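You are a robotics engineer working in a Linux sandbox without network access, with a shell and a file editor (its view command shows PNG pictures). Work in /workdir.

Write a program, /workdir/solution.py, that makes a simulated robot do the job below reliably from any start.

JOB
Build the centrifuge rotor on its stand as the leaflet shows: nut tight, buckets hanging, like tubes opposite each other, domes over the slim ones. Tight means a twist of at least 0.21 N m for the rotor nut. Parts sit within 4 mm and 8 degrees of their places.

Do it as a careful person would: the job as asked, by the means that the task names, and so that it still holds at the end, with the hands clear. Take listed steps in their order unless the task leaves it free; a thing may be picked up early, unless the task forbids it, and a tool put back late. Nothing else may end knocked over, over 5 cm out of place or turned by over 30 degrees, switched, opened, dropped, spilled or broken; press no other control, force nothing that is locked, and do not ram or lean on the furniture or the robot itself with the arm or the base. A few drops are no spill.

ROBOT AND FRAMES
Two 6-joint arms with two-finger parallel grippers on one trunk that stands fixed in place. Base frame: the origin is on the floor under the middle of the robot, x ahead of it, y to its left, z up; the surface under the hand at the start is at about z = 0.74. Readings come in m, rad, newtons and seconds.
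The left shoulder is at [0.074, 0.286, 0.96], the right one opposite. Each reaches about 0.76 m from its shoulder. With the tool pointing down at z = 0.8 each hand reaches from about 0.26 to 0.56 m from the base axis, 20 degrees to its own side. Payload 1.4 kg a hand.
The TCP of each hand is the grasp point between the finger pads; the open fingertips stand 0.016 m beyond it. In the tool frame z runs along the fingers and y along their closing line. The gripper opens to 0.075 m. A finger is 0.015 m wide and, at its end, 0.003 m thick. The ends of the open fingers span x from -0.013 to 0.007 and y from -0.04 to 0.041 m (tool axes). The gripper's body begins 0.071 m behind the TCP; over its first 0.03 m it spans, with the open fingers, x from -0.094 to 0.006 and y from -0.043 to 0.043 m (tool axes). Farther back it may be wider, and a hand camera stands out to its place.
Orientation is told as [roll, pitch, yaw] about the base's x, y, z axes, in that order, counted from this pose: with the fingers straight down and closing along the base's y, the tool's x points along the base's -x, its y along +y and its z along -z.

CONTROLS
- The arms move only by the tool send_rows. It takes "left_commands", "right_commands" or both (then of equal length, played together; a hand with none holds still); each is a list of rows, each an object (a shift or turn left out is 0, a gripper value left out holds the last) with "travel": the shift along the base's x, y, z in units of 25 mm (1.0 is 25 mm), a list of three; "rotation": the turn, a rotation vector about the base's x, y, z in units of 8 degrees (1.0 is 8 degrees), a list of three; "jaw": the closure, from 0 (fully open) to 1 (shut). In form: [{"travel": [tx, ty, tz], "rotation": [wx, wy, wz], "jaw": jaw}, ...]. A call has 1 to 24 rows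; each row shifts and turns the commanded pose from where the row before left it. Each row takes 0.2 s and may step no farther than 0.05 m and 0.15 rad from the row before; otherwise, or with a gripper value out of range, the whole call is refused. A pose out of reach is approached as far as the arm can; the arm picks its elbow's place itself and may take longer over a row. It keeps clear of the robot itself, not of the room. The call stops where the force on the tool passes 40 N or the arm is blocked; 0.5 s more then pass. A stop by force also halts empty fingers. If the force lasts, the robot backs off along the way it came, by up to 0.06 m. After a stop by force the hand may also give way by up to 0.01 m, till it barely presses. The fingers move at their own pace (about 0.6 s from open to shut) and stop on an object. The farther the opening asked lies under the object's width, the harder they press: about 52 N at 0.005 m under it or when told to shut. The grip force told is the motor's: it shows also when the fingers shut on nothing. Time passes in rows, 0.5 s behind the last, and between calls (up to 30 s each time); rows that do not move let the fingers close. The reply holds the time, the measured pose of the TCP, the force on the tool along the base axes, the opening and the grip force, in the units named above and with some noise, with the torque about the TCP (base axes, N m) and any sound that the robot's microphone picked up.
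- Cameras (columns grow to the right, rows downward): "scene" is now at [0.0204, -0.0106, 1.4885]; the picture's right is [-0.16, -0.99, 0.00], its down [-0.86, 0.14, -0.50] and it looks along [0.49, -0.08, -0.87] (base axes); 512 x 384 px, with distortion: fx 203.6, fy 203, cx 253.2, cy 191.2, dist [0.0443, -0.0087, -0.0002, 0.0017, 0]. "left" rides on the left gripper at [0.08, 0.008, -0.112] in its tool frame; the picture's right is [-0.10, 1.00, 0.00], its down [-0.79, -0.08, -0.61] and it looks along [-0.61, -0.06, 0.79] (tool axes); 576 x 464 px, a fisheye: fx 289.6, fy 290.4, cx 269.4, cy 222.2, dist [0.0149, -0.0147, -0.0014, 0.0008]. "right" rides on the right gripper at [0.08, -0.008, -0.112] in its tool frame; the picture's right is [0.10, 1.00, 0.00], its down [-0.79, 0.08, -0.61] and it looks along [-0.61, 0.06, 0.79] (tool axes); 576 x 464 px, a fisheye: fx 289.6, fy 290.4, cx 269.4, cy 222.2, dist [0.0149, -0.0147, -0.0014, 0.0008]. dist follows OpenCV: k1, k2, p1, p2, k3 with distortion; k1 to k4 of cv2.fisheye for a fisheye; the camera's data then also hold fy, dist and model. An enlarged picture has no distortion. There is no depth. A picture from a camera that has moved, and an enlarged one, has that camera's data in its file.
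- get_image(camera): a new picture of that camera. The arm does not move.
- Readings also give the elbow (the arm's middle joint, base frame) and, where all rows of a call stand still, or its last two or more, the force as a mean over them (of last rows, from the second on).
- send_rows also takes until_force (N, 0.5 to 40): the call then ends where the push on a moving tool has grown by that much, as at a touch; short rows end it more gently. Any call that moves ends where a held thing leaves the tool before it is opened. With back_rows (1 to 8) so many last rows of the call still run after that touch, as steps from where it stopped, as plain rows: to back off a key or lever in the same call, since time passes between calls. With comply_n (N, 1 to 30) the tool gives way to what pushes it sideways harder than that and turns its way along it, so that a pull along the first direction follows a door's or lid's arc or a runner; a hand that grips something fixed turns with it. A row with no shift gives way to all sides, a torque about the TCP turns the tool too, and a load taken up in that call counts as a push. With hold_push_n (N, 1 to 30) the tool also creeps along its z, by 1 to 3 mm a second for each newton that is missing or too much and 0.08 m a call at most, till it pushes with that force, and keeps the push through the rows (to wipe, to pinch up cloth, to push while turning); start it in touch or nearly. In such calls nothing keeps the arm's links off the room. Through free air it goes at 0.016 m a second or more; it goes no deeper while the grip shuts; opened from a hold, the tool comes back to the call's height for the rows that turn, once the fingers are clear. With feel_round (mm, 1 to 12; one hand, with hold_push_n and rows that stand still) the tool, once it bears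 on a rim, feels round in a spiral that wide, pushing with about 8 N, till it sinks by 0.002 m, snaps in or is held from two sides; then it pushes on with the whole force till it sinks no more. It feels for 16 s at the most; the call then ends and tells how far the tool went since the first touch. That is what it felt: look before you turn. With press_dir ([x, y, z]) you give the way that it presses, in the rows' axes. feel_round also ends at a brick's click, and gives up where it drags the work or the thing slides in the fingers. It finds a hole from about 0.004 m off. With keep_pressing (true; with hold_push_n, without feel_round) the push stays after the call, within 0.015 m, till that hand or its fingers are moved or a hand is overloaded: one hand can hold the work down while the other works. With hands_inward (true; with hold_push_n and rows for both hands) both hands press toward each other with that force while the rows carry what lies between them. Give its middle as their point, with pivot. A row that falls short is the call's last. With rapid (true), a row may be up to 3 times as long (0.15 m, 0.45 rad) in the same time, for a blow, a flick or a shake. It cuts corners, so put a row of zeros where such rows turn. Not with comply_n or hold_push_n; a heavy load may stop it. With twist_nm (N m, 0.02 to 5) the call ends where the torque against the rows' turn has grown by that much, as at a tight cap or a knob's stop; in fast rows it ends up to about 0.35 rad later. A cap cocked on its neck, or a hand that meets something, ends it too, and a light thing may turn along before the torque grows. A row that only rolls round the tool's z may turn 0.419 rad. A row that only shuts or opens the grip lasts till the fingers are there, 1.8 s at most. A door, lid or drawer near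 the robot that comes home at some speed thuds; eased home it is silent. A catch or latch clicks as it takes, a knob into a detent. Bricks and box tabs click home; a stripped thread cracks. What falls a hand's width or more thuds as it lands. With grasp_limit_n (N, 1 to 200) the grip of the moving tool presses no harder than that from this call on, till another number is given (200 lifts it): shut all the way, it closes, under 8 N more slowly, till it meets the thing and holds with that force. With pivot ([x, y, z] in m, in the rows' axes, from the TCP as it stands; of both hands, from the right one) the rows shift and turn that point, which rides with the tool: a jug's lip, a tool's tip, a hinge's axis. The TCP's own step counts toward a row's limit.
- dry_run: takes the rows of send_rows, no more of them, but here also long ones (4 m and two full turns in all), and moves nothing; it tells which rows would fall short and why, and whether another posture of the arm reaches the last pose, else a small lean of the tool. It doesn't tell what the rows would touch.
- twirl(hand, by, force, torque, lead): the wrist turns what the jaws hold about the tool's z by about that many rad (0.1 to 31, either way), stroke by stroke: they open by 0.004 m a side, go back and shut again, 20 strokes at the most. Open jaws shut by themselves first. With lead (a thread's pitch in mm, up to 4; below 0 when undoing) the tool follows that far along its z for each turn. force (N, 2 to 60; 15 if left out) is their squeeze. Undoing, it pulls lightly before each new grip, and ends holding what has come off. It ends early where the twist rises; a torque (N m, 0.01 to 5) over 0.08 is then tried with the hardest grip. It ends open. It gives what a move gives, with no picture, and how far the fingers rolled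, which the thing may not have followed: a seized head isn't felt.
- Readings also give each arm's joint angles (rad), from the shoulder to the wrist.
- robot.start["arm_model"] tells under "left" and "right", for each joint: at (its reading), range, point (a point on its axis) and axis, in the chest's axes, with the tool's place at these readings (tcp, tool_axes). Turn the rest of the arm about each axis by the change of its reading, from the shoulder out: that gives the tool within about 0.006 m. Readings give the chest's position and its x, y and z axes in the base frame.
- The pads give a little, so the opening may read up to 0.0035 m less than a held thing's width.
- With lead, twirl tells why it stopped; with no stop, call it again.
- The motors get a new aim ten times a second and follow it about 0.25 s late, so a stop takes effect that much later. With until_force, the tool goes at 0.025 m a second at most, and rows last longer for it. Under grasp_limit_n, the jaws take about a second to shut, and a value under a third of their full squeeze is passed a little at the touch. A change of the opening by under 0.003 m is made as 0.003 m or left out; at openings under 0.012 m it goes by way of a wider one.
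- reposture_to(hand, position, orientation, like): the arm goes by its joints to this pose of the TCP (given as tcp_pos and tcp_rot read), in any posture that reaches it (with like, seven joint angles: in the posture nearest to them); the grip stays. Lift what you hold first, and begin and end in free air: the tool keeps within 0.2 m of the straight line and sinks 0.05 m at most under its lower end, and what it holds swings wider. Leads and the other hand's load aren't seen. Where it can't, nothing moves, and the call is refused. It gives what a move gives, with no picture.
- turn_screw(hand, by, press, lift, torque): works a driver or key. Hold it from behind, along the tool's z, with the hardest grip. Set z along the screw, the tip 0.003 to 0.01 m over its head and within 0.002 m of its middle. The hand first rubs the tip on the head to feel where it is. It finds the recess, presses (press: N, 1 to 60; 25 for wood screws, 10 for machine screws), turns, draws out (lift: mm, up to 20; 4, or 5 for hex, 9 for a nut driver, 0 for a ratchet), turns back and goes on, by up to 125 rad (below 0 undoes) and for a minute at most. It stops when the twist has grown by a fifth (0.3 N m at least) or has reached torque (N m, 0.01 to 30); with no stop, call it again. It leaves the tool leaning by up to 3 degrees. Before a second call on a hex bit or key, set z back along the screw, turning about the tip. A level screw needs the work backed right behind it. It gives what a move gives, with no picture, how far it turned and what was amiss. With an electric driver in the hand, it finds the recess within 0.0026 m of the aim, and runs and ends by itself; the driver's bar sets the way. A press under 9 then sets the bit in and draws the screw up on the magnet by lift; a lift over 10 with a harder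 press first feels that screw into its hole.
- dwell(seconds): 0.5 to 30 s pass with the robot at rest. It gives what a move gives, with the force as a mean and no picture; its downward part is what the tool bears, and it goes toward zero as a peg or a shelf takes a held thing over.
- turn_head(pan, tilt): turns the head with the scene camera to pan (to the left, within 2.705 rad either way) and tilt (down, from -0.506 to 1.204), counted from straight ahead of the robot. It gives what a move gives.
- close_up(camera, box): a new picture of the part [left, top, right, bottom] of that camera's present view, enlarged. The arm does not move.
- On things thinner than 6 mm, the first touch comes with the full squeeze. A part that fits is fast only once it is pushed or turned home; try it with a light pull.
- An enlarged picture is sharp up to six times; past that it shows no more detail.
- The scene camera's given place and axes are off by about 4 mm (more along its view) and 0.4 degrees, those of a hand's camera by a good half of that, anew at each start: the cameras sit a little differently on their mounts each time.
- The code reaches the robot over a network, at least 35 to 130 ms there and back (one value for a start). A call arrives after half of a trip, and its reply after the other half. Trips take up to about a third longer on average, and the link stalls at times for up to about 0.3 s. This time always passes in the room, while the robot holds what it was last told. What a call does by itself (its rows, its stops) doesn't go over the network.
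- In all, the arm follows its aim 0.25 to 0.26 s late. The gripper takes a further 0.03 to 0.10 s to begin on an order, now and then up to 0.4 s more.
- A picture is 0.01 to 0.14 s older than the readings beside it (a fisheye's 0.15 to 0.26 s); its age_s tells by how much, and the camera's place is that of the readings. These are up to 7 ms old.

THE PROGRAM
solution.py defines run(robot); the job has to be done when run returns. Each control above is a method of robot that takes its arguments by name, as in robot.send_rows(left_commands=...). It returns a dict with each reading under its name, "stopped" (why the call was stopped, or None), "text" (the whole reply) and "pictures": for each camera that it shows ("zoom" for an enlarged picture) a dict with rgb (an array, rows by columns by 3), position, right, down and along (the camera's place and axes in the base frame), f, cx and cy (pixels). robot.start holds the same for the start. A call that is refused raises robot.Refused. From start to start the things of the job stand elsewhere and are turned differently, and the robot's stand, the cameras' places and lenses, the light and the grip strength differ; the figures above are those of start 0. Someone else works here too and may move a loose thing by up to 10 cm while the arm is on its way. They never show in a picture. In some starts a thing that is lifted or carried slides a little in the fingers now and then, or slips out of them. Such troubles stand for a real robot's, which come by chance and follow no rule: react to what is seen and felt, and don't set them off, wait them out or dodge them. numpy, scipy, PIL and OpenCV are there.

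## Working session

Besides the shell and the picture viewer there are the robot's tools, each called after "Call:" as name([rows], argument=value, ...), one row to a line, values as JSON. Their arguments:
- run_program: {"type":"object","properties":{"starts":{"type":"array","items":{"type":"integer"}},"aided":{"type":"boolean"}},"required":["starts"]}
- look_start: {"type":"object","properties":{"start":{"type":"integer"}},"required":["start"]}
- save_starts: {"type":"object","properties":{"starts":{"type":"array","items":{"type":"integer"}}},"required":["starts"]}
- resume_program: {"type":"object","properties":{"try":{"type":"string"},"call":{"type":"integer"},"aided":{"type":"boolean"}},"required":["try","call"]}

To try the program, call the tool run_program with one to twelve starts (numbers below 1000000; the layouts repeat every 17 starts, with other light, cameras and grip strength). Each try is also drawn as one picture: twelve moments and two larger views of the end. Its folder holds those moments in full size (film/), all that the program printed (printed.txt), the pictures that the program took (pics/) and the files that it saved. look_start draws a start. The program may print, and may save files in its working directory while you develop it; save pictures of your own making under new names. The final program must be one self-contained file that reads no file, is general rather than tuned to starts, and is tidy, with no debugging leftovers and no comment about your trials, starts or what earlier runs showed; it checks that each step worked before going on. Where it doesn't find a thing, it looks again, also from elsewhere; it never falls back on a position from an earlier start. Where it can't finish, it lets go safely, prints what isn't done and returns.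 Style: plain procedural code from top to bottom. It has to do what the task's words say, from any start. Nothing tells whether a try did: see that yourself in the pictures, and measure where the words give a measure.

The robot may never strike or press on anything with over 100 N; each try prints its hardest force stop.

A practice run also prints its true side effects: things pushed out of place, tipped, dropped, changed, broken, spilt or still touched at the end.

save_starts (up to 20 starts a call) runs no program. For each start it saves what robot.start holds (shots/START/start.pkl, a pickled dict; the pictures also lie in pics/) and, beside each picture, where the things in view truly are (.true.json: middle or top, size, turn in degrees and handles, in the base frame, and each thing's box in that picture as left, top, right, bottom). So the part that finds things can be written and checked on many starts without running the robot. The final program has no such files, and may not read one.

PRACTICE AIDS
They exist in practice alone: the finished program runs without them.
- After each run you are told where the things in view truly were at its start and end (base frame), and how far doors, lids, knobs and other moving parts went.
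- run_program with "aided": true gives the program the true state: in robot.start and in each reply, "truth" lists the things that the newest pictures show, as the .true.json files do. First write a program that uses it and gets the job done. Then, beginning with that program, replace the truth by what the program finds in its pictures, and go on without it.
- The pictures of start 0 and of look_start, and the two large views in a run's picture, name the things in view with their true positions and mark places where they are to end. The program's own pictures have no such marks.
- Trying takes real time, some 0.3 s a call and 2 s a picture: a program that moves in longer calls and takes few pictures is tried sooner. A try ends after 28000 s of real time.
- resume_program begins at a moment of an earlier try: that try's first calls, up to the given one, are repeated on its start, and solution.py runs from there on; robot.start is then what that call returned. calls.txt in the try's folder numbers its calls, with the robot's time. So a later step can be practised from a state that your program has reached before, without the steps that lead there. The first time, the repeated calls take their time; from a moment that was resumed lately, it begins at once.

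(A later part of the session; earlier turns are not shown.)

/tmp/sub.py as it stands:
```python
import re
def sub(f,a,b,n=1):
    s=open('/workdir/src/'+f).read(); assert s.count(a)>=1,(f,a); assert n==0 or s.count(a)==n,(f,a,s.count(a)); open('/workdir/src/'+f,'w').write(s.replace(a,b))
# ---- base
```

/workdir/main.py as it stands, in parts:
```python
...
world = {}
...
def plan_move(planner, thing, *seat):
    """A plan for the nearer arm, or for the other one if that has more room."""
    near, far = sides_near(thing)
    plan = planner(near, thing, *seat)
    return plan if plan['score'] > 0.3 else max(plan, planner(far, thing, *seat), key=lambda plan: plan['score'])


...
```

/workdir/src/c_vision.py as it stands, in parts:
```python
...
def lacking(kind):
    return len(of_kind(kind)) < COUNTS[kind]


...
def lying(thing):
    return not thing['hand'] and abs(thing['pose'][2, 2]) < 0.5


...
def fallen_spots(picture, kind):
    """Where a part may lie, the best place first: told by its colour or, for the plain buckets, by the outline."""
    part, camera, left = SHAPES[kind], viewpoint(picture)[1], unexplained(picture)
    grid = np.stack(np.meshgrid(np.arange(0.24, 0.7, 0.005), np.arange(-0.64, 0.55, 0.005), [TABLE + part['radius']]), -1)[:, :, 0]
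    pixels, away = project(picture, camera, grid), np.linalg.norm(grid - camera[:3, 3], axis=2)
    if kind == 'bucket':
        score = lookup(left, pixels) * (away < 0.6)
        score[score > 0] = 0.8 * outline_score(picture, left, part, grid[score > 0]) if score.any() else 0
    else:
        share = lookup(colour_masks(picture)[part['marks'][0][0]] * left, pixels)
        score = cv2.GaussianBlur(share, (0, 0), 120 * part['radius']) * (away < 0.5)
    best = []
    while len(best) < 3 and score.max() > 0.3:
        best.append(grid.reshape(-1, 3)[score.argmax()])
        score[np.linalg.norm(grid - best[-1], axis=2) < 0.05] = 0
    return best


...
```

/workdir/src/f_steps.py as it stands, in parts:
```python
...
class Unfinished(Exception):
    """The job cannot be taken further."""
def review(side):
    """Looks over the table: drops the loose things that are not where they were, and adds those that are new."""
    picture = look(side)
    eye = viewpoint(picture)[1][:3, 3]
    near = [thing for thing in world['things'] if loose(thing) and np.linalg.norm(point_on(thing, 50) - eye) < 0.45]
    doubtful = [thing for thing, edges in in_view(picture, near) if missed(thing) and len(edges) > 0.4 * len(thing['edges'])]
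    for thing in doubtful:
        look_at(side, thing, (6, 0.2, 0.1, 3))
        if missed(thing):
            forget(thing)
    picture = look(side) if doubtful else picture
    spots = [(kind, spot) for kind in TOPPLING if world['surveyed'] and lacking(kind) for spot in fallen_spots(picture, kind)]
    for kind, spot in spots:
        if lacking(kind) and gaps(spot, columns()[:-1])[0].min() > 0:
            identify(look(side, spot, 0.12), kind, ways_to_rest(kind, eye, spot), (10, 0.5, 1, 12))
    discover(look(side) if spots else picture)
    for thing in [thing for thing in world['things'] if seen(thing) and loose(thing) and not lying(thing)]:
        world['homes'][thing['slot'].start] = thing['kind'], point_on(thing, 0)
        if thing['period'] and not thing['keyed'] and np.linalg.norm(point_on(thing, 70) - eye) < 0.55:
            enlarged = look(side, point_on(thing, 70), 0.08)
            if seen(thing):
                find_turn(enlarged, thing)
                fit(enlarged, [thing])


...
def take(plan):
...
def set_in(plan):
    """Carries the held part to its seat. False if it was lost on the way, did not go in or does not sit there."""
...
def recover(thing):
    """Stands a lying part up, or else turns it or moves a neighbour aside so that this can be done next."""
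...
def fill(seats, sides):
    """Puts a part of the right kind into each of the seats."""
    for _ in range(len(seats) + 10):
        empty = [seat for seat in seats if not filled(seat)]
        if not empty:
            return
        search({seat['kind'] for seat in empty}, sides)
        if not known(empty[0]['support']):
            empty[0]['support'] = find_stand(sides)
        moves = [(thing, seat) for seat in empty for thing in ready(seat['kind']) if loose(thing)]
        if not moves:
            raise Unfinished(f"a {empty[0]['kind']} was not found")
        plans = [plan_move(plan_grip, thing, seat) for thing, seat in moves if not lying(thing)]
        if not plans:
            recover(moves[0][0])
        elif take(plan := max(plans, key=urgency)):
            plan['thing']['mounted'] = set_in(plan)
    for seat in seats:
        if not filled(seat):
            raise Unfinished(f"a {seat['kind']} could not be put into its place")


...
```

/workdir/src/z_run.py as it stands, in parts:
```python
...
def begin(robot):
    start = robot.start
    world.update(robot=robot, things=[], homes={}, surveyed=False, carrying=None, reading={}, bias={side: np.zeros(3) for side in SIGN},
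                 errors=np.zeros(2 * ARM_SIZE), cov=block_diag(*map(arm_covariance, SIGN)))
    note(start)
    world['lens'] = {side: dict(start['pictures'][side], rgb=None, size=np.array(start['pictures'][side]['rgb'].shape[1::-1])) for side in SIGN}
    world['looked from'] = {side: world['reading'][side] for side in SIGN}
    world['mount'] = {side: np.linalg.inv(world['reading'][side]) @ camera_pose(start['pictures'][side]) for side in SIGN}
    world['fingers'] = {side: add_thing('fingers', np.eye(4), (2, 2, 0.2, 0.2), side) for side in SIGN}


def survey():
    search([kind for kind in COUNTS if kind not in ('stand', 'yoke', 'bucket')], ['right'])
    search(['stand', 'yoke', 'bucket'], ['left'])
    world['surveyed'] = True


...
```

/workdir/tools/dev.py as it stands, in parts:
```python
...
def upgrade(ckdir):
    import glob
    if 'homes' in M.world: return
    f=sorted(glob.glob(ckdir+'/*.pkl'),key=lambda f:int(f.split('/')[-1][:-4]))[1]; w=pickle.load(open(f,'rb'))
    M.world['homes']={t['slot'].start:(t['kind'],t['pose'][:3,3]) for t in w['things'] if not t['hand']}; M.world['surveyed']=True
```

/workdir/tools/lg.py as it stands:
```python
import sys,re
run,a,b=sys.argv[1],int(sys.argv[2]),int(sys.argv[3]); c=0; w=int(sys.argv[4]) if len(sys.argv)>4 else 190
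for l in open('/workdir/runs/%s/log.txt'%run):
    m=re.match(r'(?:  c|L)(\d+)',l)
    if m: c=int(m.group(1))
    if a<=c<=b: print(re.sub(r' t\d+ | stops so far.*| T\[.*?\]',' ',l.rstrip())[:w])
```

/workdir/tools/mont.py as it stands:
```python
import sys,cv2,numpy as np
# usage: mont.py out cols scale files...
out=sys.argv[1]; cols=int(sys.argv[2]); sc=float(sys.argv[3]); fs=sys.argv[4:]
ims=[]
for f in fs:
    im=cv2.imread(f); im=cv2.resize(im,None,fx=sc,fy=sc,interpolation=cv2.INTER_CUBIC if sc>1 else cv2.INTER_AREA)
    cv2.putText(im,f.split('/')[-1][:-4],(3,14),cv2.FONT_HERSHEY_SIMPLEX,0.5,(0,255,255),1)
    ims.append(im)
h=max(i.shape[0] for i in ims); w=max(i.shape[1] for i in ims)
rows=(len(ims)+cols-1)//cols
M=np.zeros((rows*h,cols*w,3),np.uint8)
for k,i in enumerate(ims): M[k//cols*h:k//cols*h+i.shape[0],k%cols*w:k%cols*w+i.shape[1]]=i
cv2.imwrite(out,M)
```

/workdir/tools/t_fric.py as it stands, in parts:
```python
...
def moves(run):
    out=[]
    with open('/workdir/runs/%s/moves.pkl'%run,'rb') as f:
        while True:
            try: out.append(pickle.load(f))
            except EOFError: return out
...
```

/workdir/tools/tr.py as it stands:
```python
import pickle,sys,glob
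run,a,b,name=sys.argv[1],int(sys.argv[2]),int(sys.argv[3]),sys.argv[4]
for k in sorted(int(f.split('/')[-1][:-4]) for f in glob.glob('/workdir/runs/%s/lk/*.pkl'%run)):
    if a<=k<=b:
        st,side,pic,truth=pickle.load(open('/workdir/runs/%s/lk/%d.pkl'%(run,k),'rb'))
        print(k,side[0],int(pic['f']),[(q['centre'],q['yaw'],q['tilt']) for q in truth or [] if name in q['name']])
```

```bash
cd /workdir; cat > /tmp/e3.py <<'E'
import sys,re; sys.path.insert(0,'/tmp')
from sub import sub
sub('f_steps.py',"if world['surveyed'] and lacking(kind)","if world['mishap'] and lacking(kind)")
sub('z_run.py',"surveyed=False","mishap=False")
sub('z_run.py',"    world['surveyed'] = True\n","")
sub('f_steps.py',"""        if not moves:
            raise Unfinished(f"a {empty[0]['kind']} was not found")
        plans = [plan_move(plan_grip, thing, seat) for thing, seat in moves if not lying(thing)]
        if not plans:
            recover(moves[0][0])
        elif take(plan := max(plans, key=urgency)):
            plan['thing']['mounted'] = set_in(plan)
""","""        if not moves and world['mishap']:
            raise Unfinished(f"a {empty[0]['kind']} was not found")
        fallen = next((thing for thing, _ in moves if lying(thing)), None)
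        plans = [plan_move(plan_grip, thing, seat) for thing, seat in moves if not lying(thing)]
        if fallen and (not plans or plan_move(plan_recovery, fallen)['score'] > 0.3):
            recover(fallen)
        elif plans and take(plan := max(plans, key=urgency)) and set_in(plan):
            plan['thing']['mounted'] = True
        else:
            world['mishap'] = True
""")
sub('f_steps.py','''    """Puts a part of the right kind into each of the seats."""''','''    """Puts a part of the right kind into each of the seats. After a mishap, parts are also looked for lying down."""''')
sub('c_vision.py',"    while len(best) < 3 and score.max() > 0.3:","    while len(best) < 4 and score.max() > 0.3:")
E
python /tmp/e3.py; python tools/build.py; sed -i "s/M.world\['surveyed'\]=True/M.world['mishap']=True/; s/    if 'homes' in M.world: return/    M.world.setdefault('mishap',True)\n    if 'homes' in M.world: return/" tools/dev.py
python tools/lg.py 026_start0 158 215 200 | grep -v '^  c' | cut -c1-190 | head -30;  python tools/lg.py 026_start6 1171 1212 200 | cut -c1-170 | tail -32
```

```text
L158 l f481 corr[-0.5 -0.8 -0.2 -0.1 -0.0 -0.1] bl4:91 ye5:92 wi10:78 wi11:91 sl12:87 sl13:68 bu16:75 yo19:87 nu20:94
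== set_in -> True
   OFF bucket [0.2 -0.2 0.2] match 0.7577639751552795
   bucket         est [502.1 -103.0 813.2] lean[0.2 -0.1] yaw 104.2 | ([0.505, -0.098, 0.813], -74.0, 0, [0.769, 0.858])
   yoke           est [484.7 -30.0 839.8] lean[0.1 0.1] yaw 13.6 | ([0.485, -0.025, 0.84], -165.0, 0, [0.825, 0.855])
== take c158 left bucket score1.18 tilt51 take0 put-70 seat [557.6 -12.4 769.5] axis [0.0 0.0 1.0]
L160 l f289 corr[-0.6 -0.8 0.9 -0.2 -0.0 -0.0] bu15:85 bu18:82 yo19:74
L162 l f453 corr[0.1 0.4 0.2 -0.1 -0.0 0.0] bu15:96 bu18:84
L164 l f462 corr[-0.0 1.2 0.1 -0.1 0.0 0.1] bu15:79 bu18:81
== take -> True
== set_in c169 left bucket score1.18 tilt51 take0 put-70 seat [558.2 -11.5 769.5] axis [0.0 0.0 1.0]
L175 l f381 corr[0.8 0.4 -1.8 0.3 -0.1 0.2] bl3:86 bl4:90 ye5:91 ye6:86 wi10:74 wi11:82 sl12:63 sl13:56 bu16:86 bu18:70 yo19:86 nu20:89
     held bucket at [562.5 -17.0 921.4] lean[-0.9 -2.4] yaw13.4 inhand[-14.1 -1.0 17.9 53.7 -0.9] ([0.563, -0.011, 0.921], -175.0, 2)
L177 l f444 corr[-0.2 -0.5 0.3 0.0 -0.1 0.0] bl4:69 ye5:90 ye6:95 wi10:72 wi11:73 sl12:66 sl13:55 bu16:78 bu18:65 yo19:85 nu20:92
     held bucket at [557.7 -13.3 893.2] lean[-0.0 -0.6] yaw13.6 inhand[-14.4 -1.2 18.3 53.6 -1.1] ([0.558, -0.008, 0.892], -169.0, 3)
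L179 l f448 corr[-1.0 -0.7 0.2 0.0 -0.0 -0.0] bl4:66 ye5:90 ye6:95 wi10:70 wi11:68 sl12:66 sl13:55 bu16:77 bu18:68 yo19:78 nu20:87
     held bucket at [556.8 -12.6 891.8] lean[-0.1 -0.3] yaw13.8 inhand[-14.5 -1.1 18.4 53.7 -1.1] ([0.557, -0.008, 0.89], -169.0, 4)
L182 l f447 corr[-0.1 -0.6 0.2 -0.0 -0.1 0.0] ye5:90 ye6:94 wi10:67 wi11:70 sl12:70 sl13:53 bu16:75 bu18:68 yo19:82 nu20:94
     held bucket at [557.2 -12.2 892.2] lean[-0.1 0.1] yaw14.0 inhand[-14.5 -1.2 18.4 53.7 -1.2] ([0.557, -0.007, 0.891], -168.0, 4)
== set_in -> False
   OFF bucket [11.7 -2.0 2.2] match 0.6852791878172588
   bucket         est [556.7 1.0 811.6] lean[-46.2 -1.2] yaw 81.7 | ([0.557, -0.007, 0.891], -168.0, 4, [0.844, 0.938])
   yoke           est [485.2 -28.8 840.1] lean[0.1 0.0] yaw 13.6 | ([0.485, -0.025, 0.84], -165.0, 0, [0.825, 0.855])
L196 l f289 corr[0.6 0.8 -0.0 -0.3 0.0 -0.1] fi0:94 st2:83 bl4:86 ye6:100 do7:80 wi10:72 wi11:77 sl12:69 sl13:59 bu15:86 bu16:62 yo19:26 nu20:82 bu21:50
L197 l f305 corr[-0.0 0.0 0.1 -0.0 0.0 -0.0] st2:89 bl3:97 bl4:100 ye6:100 do7:76 do8:79 yo19:11 bu21:44
L198 l f300 corr[0.3 -0.2 0.1 0.0 0.1 0.0] st2:89 bl3:91 bl4:96 ye6:83 do7:81 do8:79 yo19:21 bu21:58
L199 l f289 corr[0.1 0.3 -0.2 -0.0 -0.0 0.0] fi0:94 st2:83 bl4:81 ye6:100 do7:76 wi10:73 wi11:77 sl12:68 sl13:57 bu15:86 bu16:72 yo19:24 nu20:84 bu21:51
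L202 r f289 corr[-0.0 -0.6 0.4 -0.0 0.0 0.0] fi1:94 st2:76 bl3:90 bl4:85 ye5:86 ye6:95 do7:74 do8:69 wi10:86 wi11:80 sl12:70 bu15:81 bu16:77 yo19:31 nu20:79 bu21:61
L203 r f289 corr[0.1 -0.1 0.0 0.0 -0.0 0.0] fi1:94 st2:77 bl3:87 bl4:85 ye5:87 ye6:95 do7:79 do8:68 wi10:86 wi11:80 sl12:72 bu15:82 bu16:81 yo19:31 nu20:85 bu21:61
L206 l f289 corr[-0.2 0.9 -0.2 -0.0 0.0 0.3] fi0:91 st2:67 bl3:87 bl4:78 ye5:84 ye6:92 do7:74 do8:80 bu15:82 bu16:67 yo19:23 nu20:77 bu21:22
L1189 r f422 corr[1.0 -0.1 -1.8 0.0 0.0 -0.1] st2:89 bl4:85 ye6:85 do8:72 wi11:80 yo13:13 bu15:26 bu16:59 nu19:84 bl28:96 wi31:92 do32:54
     held dome at [462.3 -105.0 942.8] lean[-0.7 -0.1] yaw19.2 inhand[-5.5 -1.7 -1.9 23.7 0.1] ([0.463, -0.099, 0.944], -97.0, 0)
  c1190 r n6 d[1.1 3.5 -46.1] r[-0.1 0.7 0.2] -> [459.9 -102.2 921.7] F[-0.2 0.5 0.8]  w51.0
  c1191 r n4 d[-0.8 0.2 1.0] r[-0.2 0.2 -0.0] -> [457.9 -102.3 920.8] F[-0.6 -1.6 -0.3]  w51.0
  c1192 r n4 d[1.2 0.4 1.9] r[0.2 -0.4 -0.3] -> [459.3 -101.7 922.9] F[-1.7 -0.4 -0.7]  w51.0
L1193 r f539 corr[-0.0 -0.1 -0.0 -0.1 0.1 -0.1] st2:88 bl4:82 do8:77 yo13:20 bu15:78 bu16:66 bu18:33 bl28:97 wi31:91 do32:60
     held dome at [463.7 -101.7 896.9] lean[0.0 0.1] yaw19.7 inhand[-5.4 -1.7 -2.2 23.5 0.1] ([0.464, -0.095, 0.897], -97.0, 1)
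  c1194 r n5 d[0.2 0.1 -8.0] r[0.1 -0.0 -0.3] -> [458.8 -100.6 916.6] F[0.6 0.5 0.0]  w51.0
  c1195 r n5 d[0.7 -1.0 -8.0] r[-0.1 0.1 0.0] -> [459.9 -102.5 914.6] F[-3.8 -2.5 0.7]  w51.0
  c1196 r n4 d[-0.5 0.8 -7.9] r[0.2 0.4 0.3] -> [460.4 -103.7 912.1] F[0.3 -0.4 3.7]  w51.0
  c1197 r n19 d[0.0 0.0 0.0] r[0.0 0.0 0.0] -> [460.4 -105.9 908.5] F[-1.2 -1.4 2.7]  w51.0
  c1198 r n4 d[-1.0 4.2 -3.2] r[0.7 0.7 0.2] -> [460.4 -104.9 908.1] F[-2.4 -2.2 4.7]  w51.0
  c1199 r n4 d[-1.0 3.2 -2.9] r[0.8 0.5 0.1] -> [460.6 -104.9 908.0] F[-1.1 -2.3 5.5]  w51.0
  c1200 r n4 d[-1.2 3.2 -2.8] r[0.6 0.3 0.1] -> [460.5 -104.5 907.8] F[-1.8 -1.9 7.1]  w51.0
  c1201 r n19 d[0.0 0.0 0.0] r[0.0 0.0 0.0] -> [461.1 -104.5 908.3] F[-1.2 -2.7 7.7]  w51.0
  c1202 r n4 d[-1.7 2.7 -3.1] r[0.3 0.6 0.2] -> [461.1 -104.1 908.1] F[-1.6 -3.7 8.0]  w51.0
  c1203 r n4 d[-1.7 2.4 -2.9] r[0.3 0.4 0.3] -> [461.4 -104.1 907.8] F[-1.5 -4.0 9.2]  w51.0
  c1204 r n4 d[-2.0 2.3 -2.6] r[0.3 0.4 0.3] -> [461.7 -102.8 907.5] F[-1.8 -4.0 9.0]  w51.0
L1205 r f525 corr[0.1 -0.3 0.0 0.0 0.0 -0.0] st2:22 do8:73 yo13:24 bu15:18 bu16:23 nu19:10 bl28:38 wi31:32 do32:24
     held dome at [465.5 -103.5 881.4] lean[-0.9 0.6] yaw19.3 inhand[-4.3 -1.4 -2.5 23.4 0.6] ([0.467, -0.099, 0.883], -97.0, 3)
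  c1206 r n1 d[0.0 0.0 0.0] r[0.0 0.0 0.0] -> [458.5 -87.4 890.0] F[0.5 -1.1 2.7]  w66.1
  c1207 r n5 d[0.4 -0.2 40.0] r[0.0 0.0 -0.0] -> [452.8 -85.3 914.8] F[0.5 0.2 -0.1]  w65.9
L1208 r f455 corr[0.4 -0.6 -0.1 -0.1 -0.1 -0.1] st2:86 bl4:40 do8:17 wi11:20 yo13:27 bu15:21 bu16:24 nu19:61 bl28:93 wi31:90 do32:26
  c1209 r n5 d[0.3 -0.1 30.0] r[0.0 -0.0 -0.0] -> [453.3 -85.2 946.9] F[0.1 0.3 -0.5]  w65.9
L1210 r f491 corr[0.2 0.6 -0.0 0.1 0.1 -0.1] st2:94 bl4:30 do8:19 wi11:20 yo13:66 bu15:20 bu16:28 bu18:14 nu19:79 bl28:97 wi31:91 do32:17
== set_in -> False
   OFF dome [9.0 7.8 11.6] match 0.5755395683453237
   dome           est [467.0 -94.9 885.3] lean[-2.9 11.1] yaw 19.0 | ([0.469, -0.088, 0.884], -96.0, 17, [0.847, 0.922])
   bucket         est [463.6 -101.1 813.9] lean[0.6 -0.2] yaw 59.3 | ([0.467, -0.096, 0.814], -117.0, 0, [0.77, 0.858])
== take c1210 right dome score1.39 tilt23 take25 put25 seat [464.0 -101.3 848.0] axis [0.0 0.0 1.0]
  c1211 r n4 d[0.2 -0.1 15.0] r[0.0 -0.0 -0.0] -> [454.2 -84.1 964.0] F[-0.9 -0.4 -1.0]  w65.9
  c1212 r n5 d[6.5 -7.4 12.1] r[-2.8 -3.5 -1.3] -> [458.9 -89.0 976.1] F[0.6 0.1 0.3]  w65.9
```

```bash
cd /workdir; python tools/lg.py 026_start0 182 196 170 | grep '^  c'; python tools/mont.py view/a.png 3 0.85 runs/026_start0/ov/{0175,0182,0198}.jpg runs/026_start6/ov/{1193,1205,1210}.jpg
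```

```text
  c183 l n5 d[1.1 1.1 -7.9] r[0.1 0.1 -0.5] -> [551.3 12.1 935.4] F[-0.5 0.2 -0.4]  w48.3
  c184 l n5 d[-1.7 -1.5 -7.8] r[0.4 0.5 -0.3] -> [549.4 11.8 925.9] F[-1.2 0.6 -2.0]  w48.3
  c185 l n5 d[0.0 -0.0 -8.0] r[-0.0 -0.0 -0.0] -> [549.7 11.8 918.6] F[0.2 0.2 -1.1]  w48.3
  c186 l n7 d[0.0 -0.1 -24.0] r[-0.0 -0.0 -0.0] -> [548.8 12.1 896.1] F[0.7 0.4 -0.9]  w48.3
  c187 l n7 d[0.0 -0.1 -24.0] r[-0.0 -0.0 -0.0] -> [549.8 11.9 869.7] F[1.1 0.7 -0.5]  w48.3
  c188 l n5 d[0.0 -0.0 -8.0] r[-0.0 -0.0 -0.0] -> [549.5 11.0 865.7] F[-0.7 0.3 0.8]  w48.3
  c189 l n5 d[0.0 -0.0 -8.0] r[-0.0 -0.0 -0.0] -> [550.5 9.5 862.1] F[-0.3 -0.3 -0.2]  w48.3
  c190 l n4 d[-0.9 1.1 -4.4] r[0.6 0.8 0.3] -> [550.8 9.6 860.7] F[-0.6 -0.8 1.5]  w48.3
  c191 l n4 d[-1.2 1.0 -3.0] r[0.7 0.7 0.3] -> [550.3 8.5 860.6] F[-1.3 1.5 0.2]  w48.3
  c192 l n19 d[0.0 0.0 0.0] r[0.0 0.0 -0.0] -> [551.0 22.3 855.4] F[2.7 0.3 0.4]  w3.3 stopped in row 14 (left hand): the held thing left the tool; the commanded pose is 
  c193 l n6 d[-0.0 0.2 61.1] r[0.0 0.0 0.0] -> [549.7 20.5 909.3] F[0.2 0.0 -0.2]  w0.0
  c194 l n4 d[1.3 1.9 7.2] r[0.1 0.1 0.2] -> [549.5 20.6 918.3] F[-0.5 0.9 -0.8]  w0.0
  c195 l n19 d[-240.5 250.6 116.2] r[24.6 34.0 66.2] -> [313.4 277.6 1044.4] F[0.4 0.1 0.6]  w75.0
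```

View /workdir/view/a.png

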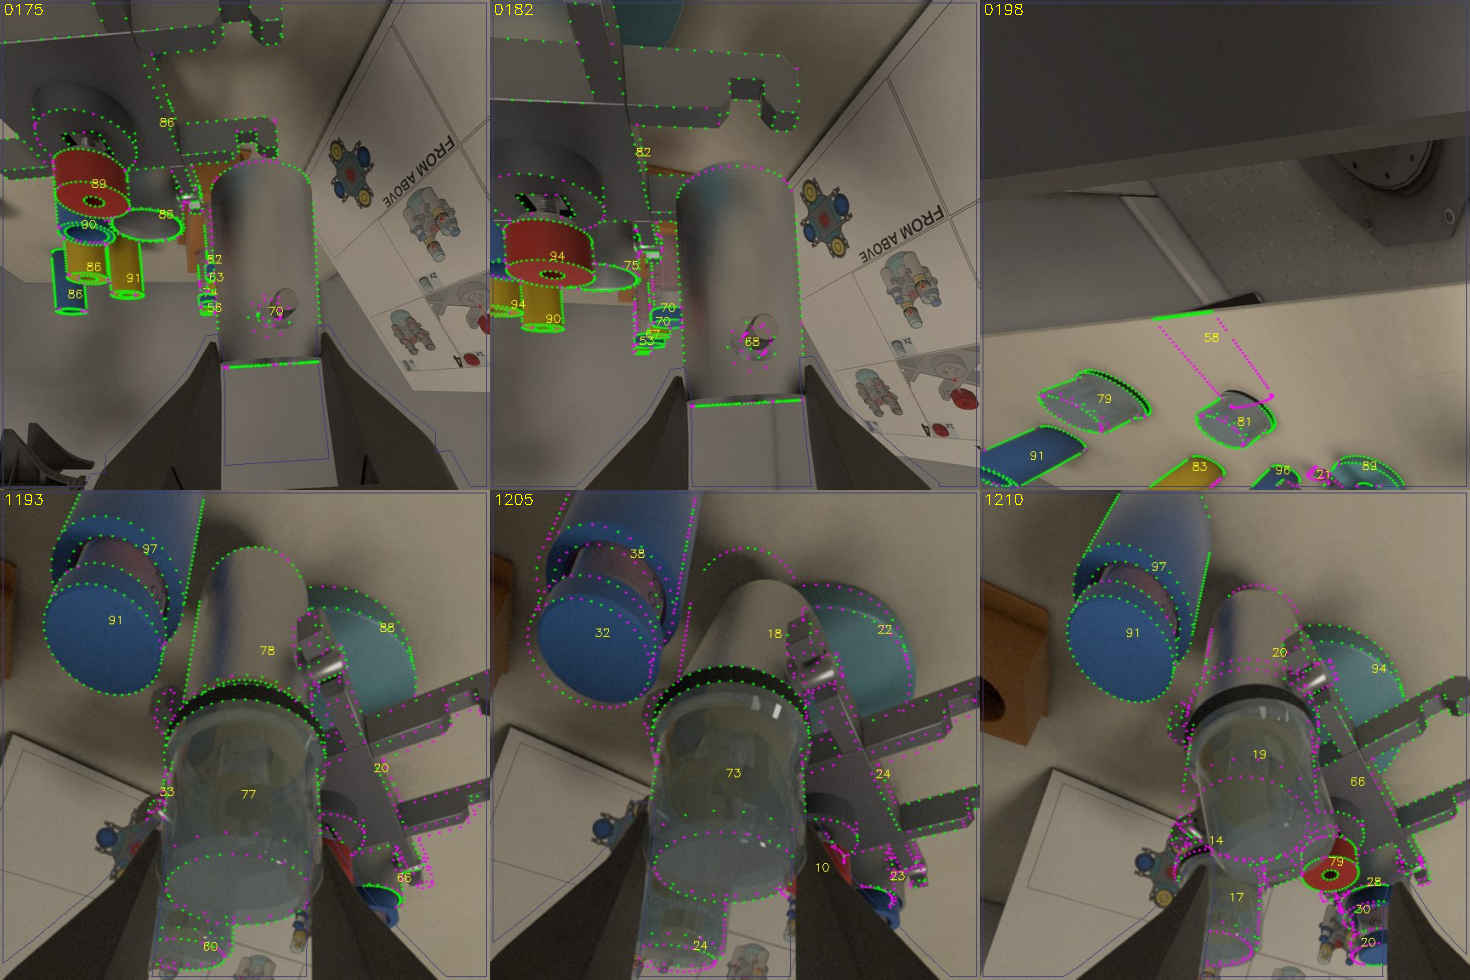

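```bash
cd /workdir; python tools/lg.py 026_start13 1494 1530 150 | grep -v 'held' | cut -c1-150 | head -40; echo; python tools/lg.py 026_start2 602 612 150|cut -c1-150; echo; python tools/lg.py 026_start11 421 432 150 | cut -c1-150
```

```text
  c1494 r n4 d[0.4 -0.0 7.6] r[-0.1 -1.0 0.1] -> [591.0 -326.9 942.1] F[-0.6 0.5 -1.1]  w34.2  
  c1495 r n9 d[-119.9 -96.8 33.0] r[-0.5 -1.0 4.0] -> [478.3 -430.0 978.5] F[1.0 -0.3 0.4]  w34.2  
  c1496 r n4 d[-2.9 -0.3 -10.0] r[-0.1 0.4 0.2] -> [474.1 -428.7 968.8] F[1.7 0.6 -0.2]  w34.2  
L1497 r f341 corr[-0.0 1.2 0.6 0.0 -0.0 0.1] ye6:86 wi10:82 bl34:64 sl35:67
  c1498 r n8 d[-0.3 -3.2 -81.3] r[-0.9 0.5 -0.3] -> [472.0 -432.8 894.7] F[0.0 -0.4 0.0]  w34.2  
  c1499 r n4 d[2.5 1.7 -6.6] r[0.2 0.5 -0.3] -> [470.8 -433.2 886.5] F[-0.5 -1.0 0.1]  w34.2  
  c1500 r n4 d[3.7 2.0 1.6] r[0.5 -0.6 0.3] -> [471.3 -433.0 886.2] F[-0.8 0.5 0.6]  w34.2  
  c1501 r n4 d[3.2 1.8 1.9] r[0.5 -0.6 0.3] -> [473.8 -429.8 886.8] F[-1.0 -0.4 -0.7]  w34.2  
L1502 r f420 corr[0.2 -1.1 -0.3 -0.1 0.0 -0.0] ye6:82 wi10:82 bl34:20 sl35:67
  c1503 r n4 d[4.1 4.7 -1.5] r[-0.1 -0.2 -0.0] -> [479.6 -425.4 886.7] F[-0.5 -0.3 0.1]  w34.2  
  c1504 r n4 d[-1.8 -0.6 -1.6] r[-0.2 0.1 -0.2] -> [482.0 -425.5 887.4] F[-0.1 -0.2 0.1]  w34.2  
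  c1505 r n4 d[-4.2 -0.3 -2.4] r[0.0 0.7 0.1] -> [479.1 -424.2 882.7] F[-0.6 -1.1 0.2]  w34.2  
  c1506 r n4 d[-1.3 -1.8 2.3] r[-0.1 0.4 -0.1] -> [477.1 -424.1 882.6] F[0.0 -0.1 -0.9]  w34.2  
L1507 r f425 corr[0.1 0.5 -0.1 -0.1 -0.0 -0.1] ye6:81 wi10:86 bl34:24 sl35:76
  c1508 r n4 d[0.3 -2.5 2.7] r[-0.3 -0.7 -0.2] -> [478.4 -425.0 884.9] F[1.8 -0.1 -0.8]  w34.2  
  c1509 r n4 d[-0.9 -1.0 0.3] r[-0.2 -0.3 -0.1] -> [477.8 -426.1 885.6] F[1.3 -0.5 -0.4]  w34.2  
L1510 r f419 corr[-0.2 0.7 0.4 -0.1 0.0 -0.1] ye6:84 wi10:84 bl34:25 sl35:75
L1511 r f419 corr[0.1 0.1 -0.1 0.0 0.0 -0.0] ye6:83 wi10:81 bl34:26 sl35:69
L1512 r f419 corr[0.1 0.1 -0.1 0.0 0.0 -0.0] ye6:82 wi10:85 bl34:27 sl35:71
L1513 r f289 corr[-0.0 -0.0 -0.2 0.0 -0.0 0.0] st2:57 bl3:55 ye5:24 ye6:79 wi10:80 wi11:44 yo13:54 sl15:61 bu16:67 nu20:14 bu23:29 sl35:80
L1514 r f454 corr[0.1 -0.1 -0.1 0.0 -0.0 0.0] ye6:87 wi10:83 sl35:66
L1515 r f289 corr[-0.3 0.2 -0.1 0.0 -0.0 0.0] st2:59 bl3:51 ye5:24 ye6:76 wi10:81 wi11:46 yo13:55 sl15:57 bu16:62 nu20:17 bu23:38 sl35:75 bl36:59
  c1516 r n7 d[0.9 -0.4 118.6] r[-0.0 -0.0 -0.0] -> [479.4 -426.4 1005.7] F[-0.4 0.7 -0.1]  w34.0  
  c1517 r n17 d[40.0 363.8 33.7] r[-0.1 1.1 -0.1] -> [499.6 -60.0 1036.4] F[-1.2 -0.1 -1.1]  w34.0  
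  c1518 r n4 d[2.5 0.4 -10.0] r[-0.2 0.2 -0.2] -> [502.9 -59.1 1028.3] F[-0.9 0.2 -0.9]  w34.0  
L1519 r f349 corr[1.3 -1.1 0.3 -0.0 -0.2 0.1] st2:83 bl3:47 ye5:87 wi10:85 wi11:30 yo13:76 sl15:70 nu20:93 bu23:65
  c1520 r n7 d[-3.4 0.3 -68.9] r[0.4 -0.1 -0.0] -> [514.9 -58.5 991.0] F[0.4 -0.6 6.7]  w34.0  
  c1521 r n5 d[-13.6 -1.0 -31.5] r[-1.6 5.6 0.4] -> [517.4 -56.6 988.9] F[-0.6 -0.8 10.3]  w34.0  
  c1522 r n5 d[-16.2 -2.7 -29.4] r[-1.8 6.1 0.3] -> [529.2 -53.5 982.5] F[2.2 -2.2 15.0]  w34.2  
  c1523 r n5 d[-28.0 -5.2 -23.2] r[-2.2 7.7 0.9] -> [542.4 -49.9 984.1] F[0.4 1.8 1.7]  w34.3 stopped in row 5 (right hand): the arm was blocked; the 
L1524 r f324 corr[-1.0 -1.3 -0.2 -0.0 0.2 -0.0] ye5:83 wi10:47 wi11:9 yo13:69 sl15:75 nu20:73 bu23:68
  c1525 r n6 d[-40.2 -6.6 -27.9] r[-2.7 9.9 1.4] -> [530.9 -52.5 985.4] F[3.1 -0.5 6.5]  w34.2  
  c1526 r n6 d[-29.8 -5.9 -29.3] r[-3.2 8.5 0.8] -> [525.0 -52.7 983.3] F[4.1 0.5 11.9]  w34.3  
  c1527 r n5 d[-23.8 -6.0 -27.1] r[-2.7 7.2 0.5] -> [522.2 -52.5 980.0] F[4.0 -0.5 16.7]  w34.3  
  c1528 r n5 d[-21.0 -6.4 -23.7] r[-2.0 6.7 0.3] -> [532.3 -48.7 982.3] F[1.7 1.1 1.3]  w34.3 stopped in row 5 (right hand): the arm was blocked; the 
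L1529 r f339 corr[0.2 0.1 0.0 0.1 0.0 0.0] ye5:87 wi10:15 wi11:90 yo13:72 sl15:81 nu20:68 bu23:68
  c1530 r n6 d[-31.4 -9.7 -26.2] r[-2.6 8.9 0.8] -> [524.1 -49.8 982.6] F[3.5 1.6 6.2]  w34.3  

L602 l f289 corr[-0.6 0.2 0.0 -0.0 -0.1 0.0] fi0:95 st2:61 bl4:49 nu9:82 yo11:68 wi13:88 bu17:70
== take c602 right slim tube score1.30 tilt39 take-15 put20 seat [474.5 -156.2 780.9] axis [0.0 0.0 1.0]
  c603 l n14 d[-145.9 269.6 -3.5] r[-11.6 17.4 -22.5] -> [262.1 447.2 1022.1] F[-0.9 -0.6 -1.3]  w75.0
  c604 r n14 d[327.5 5.4 -93.6] r[-3.9 -31.7 -14.5] -> [586.5 -457.9 931.4] F[-1.0 -0.3 0.0]  w36.0
L605 r f289 corr[-0.5 -0.9 1.1 -0.1 -0.0 0.1] sl10:93 sl14:83
  c606 r n6 d[3.1 4.9 -39.6] r[-0.0 -0.1 0.2] -> [591.0 -455.0 894.9] F[-0.3 -0.5 -0.4]  w36.0
L607 r f490 corr[-0.2 -0.4 -0.3 0.0 0.0 0.0] sl14:78
  c608 r n5 d[-1.6 1.6 -25.9] r[-0.2 0.1 0.1] -> [591.8 -452.8 868.5] F[0.0 -0.4 0.3]  w36.0
L609 r f455 corr[-0.0 -0.2 0.2 0.0 0.0 0.0] sl14:77
  c610 r n4 d[-2.4 -0.9 -2.0] r[-0.1 0.2 0.0] -> [589.2 -452.7 864.3] F[1.0 0.2 -0.6]  w36.0
  c611 r n4 d[0.2 -1.1 2.4] r[-0.2 -0.1 0.1] -> [589.1 -453.0 864.4] F[0.7 -0.5 0.3]  w36.0
  c612 r n4 d[0.3 -0.8 2.3] r[-0.2 -0.1 0.1] -> [588.8 -453.0 863.8] F[0.7 0.7 0.2]  w36.0

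L421 r f523 corr[0.6 0.0 0.3 -0.1 -0.0 0.2] st2:79 ye6:91 yo14:75 bu15:83 bu16:66 bu17:80 bl29:94
== set_in -> True
   OFF yellow adapter [0.9 0.0 0.9] match 0.9166666666666666
   yellow adapter est [486.8 -99.9 821.7] lean[0.4 -0.8] yaw -45.8 | ([0.487, -0.098, 0.821], -111.0, 1, [0.773, 0.869])
   bucket         est [487.6 -100.3 813.0] lean[0.4 0.1] yaw 101.0 | ([0.487, -0.098, 0.813], -79.0, 1, [0.768, 0.857])
== take c421 right yellow adapter score1.39 tilt23 take-5 put35 seat [399.9 -41.7 774.3] axis [0.0 0.0 1.0]
  c422 r n12 d[-49.4 -251.4 -22.4] r[-2.0 9.0 -30.3] -> [429.5 -346.0 900.2] F[0.1 0.1 -0.2]  w58.1
L423 r f289 corr[-1.0 2.4 0.2 0.2 0.0 0.2] st2:52 bl4:88 ye5:79 ye6:91 wi10:61 sl11:89 wi12:87 sl13:92 yo14:64 bu16:64 bu17:79 bl29:71
  c424 r n5 d[-5.5 -3.9 -35.6] r[-0.1 0.9 0.8] -> [423.7 -347.1 870.2] F[-0.4 -0.3 1.6]  w58.1
L425 r f534 corr[-0.0 0.0 -0.1 -0.0 0.0 0.1] ye5:84 sl11:100 wi12:86
  c426 r n5 d[-1.4 -0.1 -28.0] r[-0.4 0.2 0.0] -> [432.6 -352.4 851.7] F[-0.7 0.0 4.7]  w58.1
  c427 r n6 d[0.5 -0.2 53.4] r[-0.0 0.0 0.0] -> [419.0 -350.2 888.1] F[0.9 0.6 0.3]  w58.1
== take -> False
  c428 r n4 d[0.2 -0.1 18.7] r[-0.0 0.0 0.0] -> [418.5 -349.6 907.1] F[0.0 -0.3 -1.0]  w58.1
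  c429 r n10 d[-106.1 70.2 130.1] r[1.6 8.5 4.2] -> [314.8 -278.3 1042.0] F[0.3 -0.5 0.3]  w75.0
L430 r f289 corr[0.2 -0.4 0.5 -0.0 0.1 -0.0] fi1:92 st2:57 bl4:89 ye6:91 do7:70 do8:71 wi10:86 sl11:76 wi12:82 sl13:72 yo14:56 bu15:78 bu16:65 bu17:70
L431 r f846 corr[-0.2 -0.2 -0.1 -0.0 0.0 -0.0] bl4:95 do8:56 sl13:81
L432 r f289 corr[0.1 0.2 0.2 -0.0 -0.0 0.0] fi1:92 st2:58 bl4:87 ye6:91 do7:69 do8:71 wi10:85 sl11:76 wi12:81 sl13:73 yo14:56 bu15:78 bu16:64 bu17:67 
== take c432 right yellow adapter score1.39 tilt23 take-10 put35 seat [399.5 -41.4 773.8] axis [0.0 0.0 1.0]
```

```bash
cd /workdir; python tools/lg.py 026_start11 432 441 150 | cut -c1-150;python tools/lg.py 026_start2 612 618 150|cut -c1-150; python tools/mont.py view/a.png 3 0.85 runs/026_start11/ov/{0423,0425,0430}.jpg; python tools/tr.py 026_start11 423 434 dapter
```

```text
L432 r f289 corr[0.1 0.2 0.2 -0.0 -0.0 0.0] fi1:92 st2:58 bl4:87 ye6:91 do7:69 do8:71 wi10:85 sl11:76 wi12:81 sl13:73 yo14:56 bu15:78 bu16:64 bu17:67 
== take c432 right yellow adapter score1.39 tilt23 take-10 put35 seat [399.5 -41.4 773.8] axis [0.0 0.0 1.0]
  c433 r n9 d[111.5 -78.4 -127.9] r[-1.3 -9.1 -10.2] -> [427.3 -356.4 916.0] F[0.0 0.5 0.6]  w57.0
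L434 r f289 corr[-0.4 0.9 0.4 0.1 0.1 0.2] st2:43 bl4:96 ye6:96 wi10:91 wi12:92 sl13:89 yo14:52 bu16:65 bu17:80 bl29:75 ye32:97
  c435 r n6 d[-4.3 -1.1 -50.0] r[-0.1 0.1 1.0] -> [423.3 -356.4 865.8] F[0.2 0.3 -0.3]  w57.0
L436 r f529 corr[0.2 -0.3 -0.3 -0.0 0.1 0.1] wi12:90 ye32:95
  c437 r n5 d[-0.9 0.1 -22.8] r[0.1 -0.1 0.3] -> [423.0 -356.4 842.2] F[1.0 0.1 1.1]  w57.0
L438 r f501 corr[0.1 0.3 0.1 0.0 0.0 0.1] wi12:86 ye32:93
  c439 r n4 d[-0.2 -0.5 -1.8] r[-0.2 0.1 -0.0] -> [422.0 -356.8 839.1] F[-0.3 0.1 0.0]  w57.0
  c440 r n4 d[0.8 0.2 1.5] r[-0.3 -0.3 0.0] -> [422.0 -356.9 839.1] F[0.2 0.4 0.0]  w57.0
  c441 r n4 d[0.8 0.3 1.4] r[0.0 -0.3 0.1] -> [423.0 -357.2 838.7] F[0.6 0.9 0.9]  w57.0
  c612 r n4 d[0.3 -0.8 2.3] r[-0.2 -0.1 0.1] -> [588.8 -453.0 863.8] F[0.7 0.7 0.2]  w36.0
  c613 r n4 d[0.6 -0.8 2.8] r[0.2 -0.1 -0.1] -> [587.6 -453.1 863.5] F[-0.3 -0.2 -1.3]  w36.0
  c614 r n6 d[0.2 -0.1 54.2] r[0.0 0.0 0.0] -> [589.1 -454.1 917.2] F[-0.1 -0.2 0.2]  w36.0
== take -> False
  c615 r n14 d[-286.3 158.0 124.9] r[2.5 26.1 13.8] -> [312.5 -279.3 1046.7] F[0.8 0.2 1.3]  w75.0
L616 r f289 corr[0.3 1.0 -0.5 0.1 -0.0 0.0] fi1:88 st2:57 bl3:70 bl4:59 ye5:85 ye6:93 do7:77 do8:65 nu9:76 sl10:74 yo11:53 wi13:75 bu16:63 bu17:66 bu1
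  c617 r n10 d[-45.2 -168.5 -23.3] r[1.0 6.2 0.0] -> [256.3 -449.5 1020.9] F[0.6 1.4 0.7]  w75.0
  c618 l n10 d[50.9 -152.4 15.2] r[3.1 -3.7 -0.1] -> [307.7 280.2 1039.0] F[-0.5 0.3 -0.2]  w75.0
423 r 289 [([0.546, -0.011, 0.822], -92.0, 1), ([0.433, -0.345, 0.787], -89.0, 0), ([0.329, -0.457, 0.787], -57.0, 0), ([0.487, -0.098, 0.821], -111.0, 1)]
425 r 534 [([0.546, -0.011, 0.822], -92.0, 1), ([0.433, -0.345, 0.787], -89.0, 0), ([0.329, -0.457, 0.787], -57.0, 0), ([0.487, -0.098, 0.821], -111.0, 1)]
430 r 289 [([0.546, -0.011, 0.822], -92.0, 1), ([0.434, -0.355, 0.787], -84.0, 0), ([0.329, -0.457, 0.787], -57.0, 0), ([0.487, -0.098, 0.821], -111.0, 1)]
431 r 846 [([0.546, -0.011, 0.822], -92.0, 1), ([0.434, -0.355, 0.787], -84.0, 0), ([0.329, -0.457, 0.787], -57.0, 0), ([0.487, -0.098, 0.821], -111.0, 1)]
432 r 289 [([0.546, -0.011, 0.822], -92.0, 1), ([0.434, -0.355, 0.787], -84.0, 0), ([0.329, -0.457, 0.787], -57.0, 0), ([0.487, -0.098, 0.821], -111.0, 1)]
434 r 289 [([0.546, -0.011, 0.822], -92.0, 1), ([0.434, -0.355, 0.787], -84.0, 0), ([0.329, -0.457, 0.787], -57.0, 0), ([0.487, -0.098, 0.821], -111.0, 1)]
```

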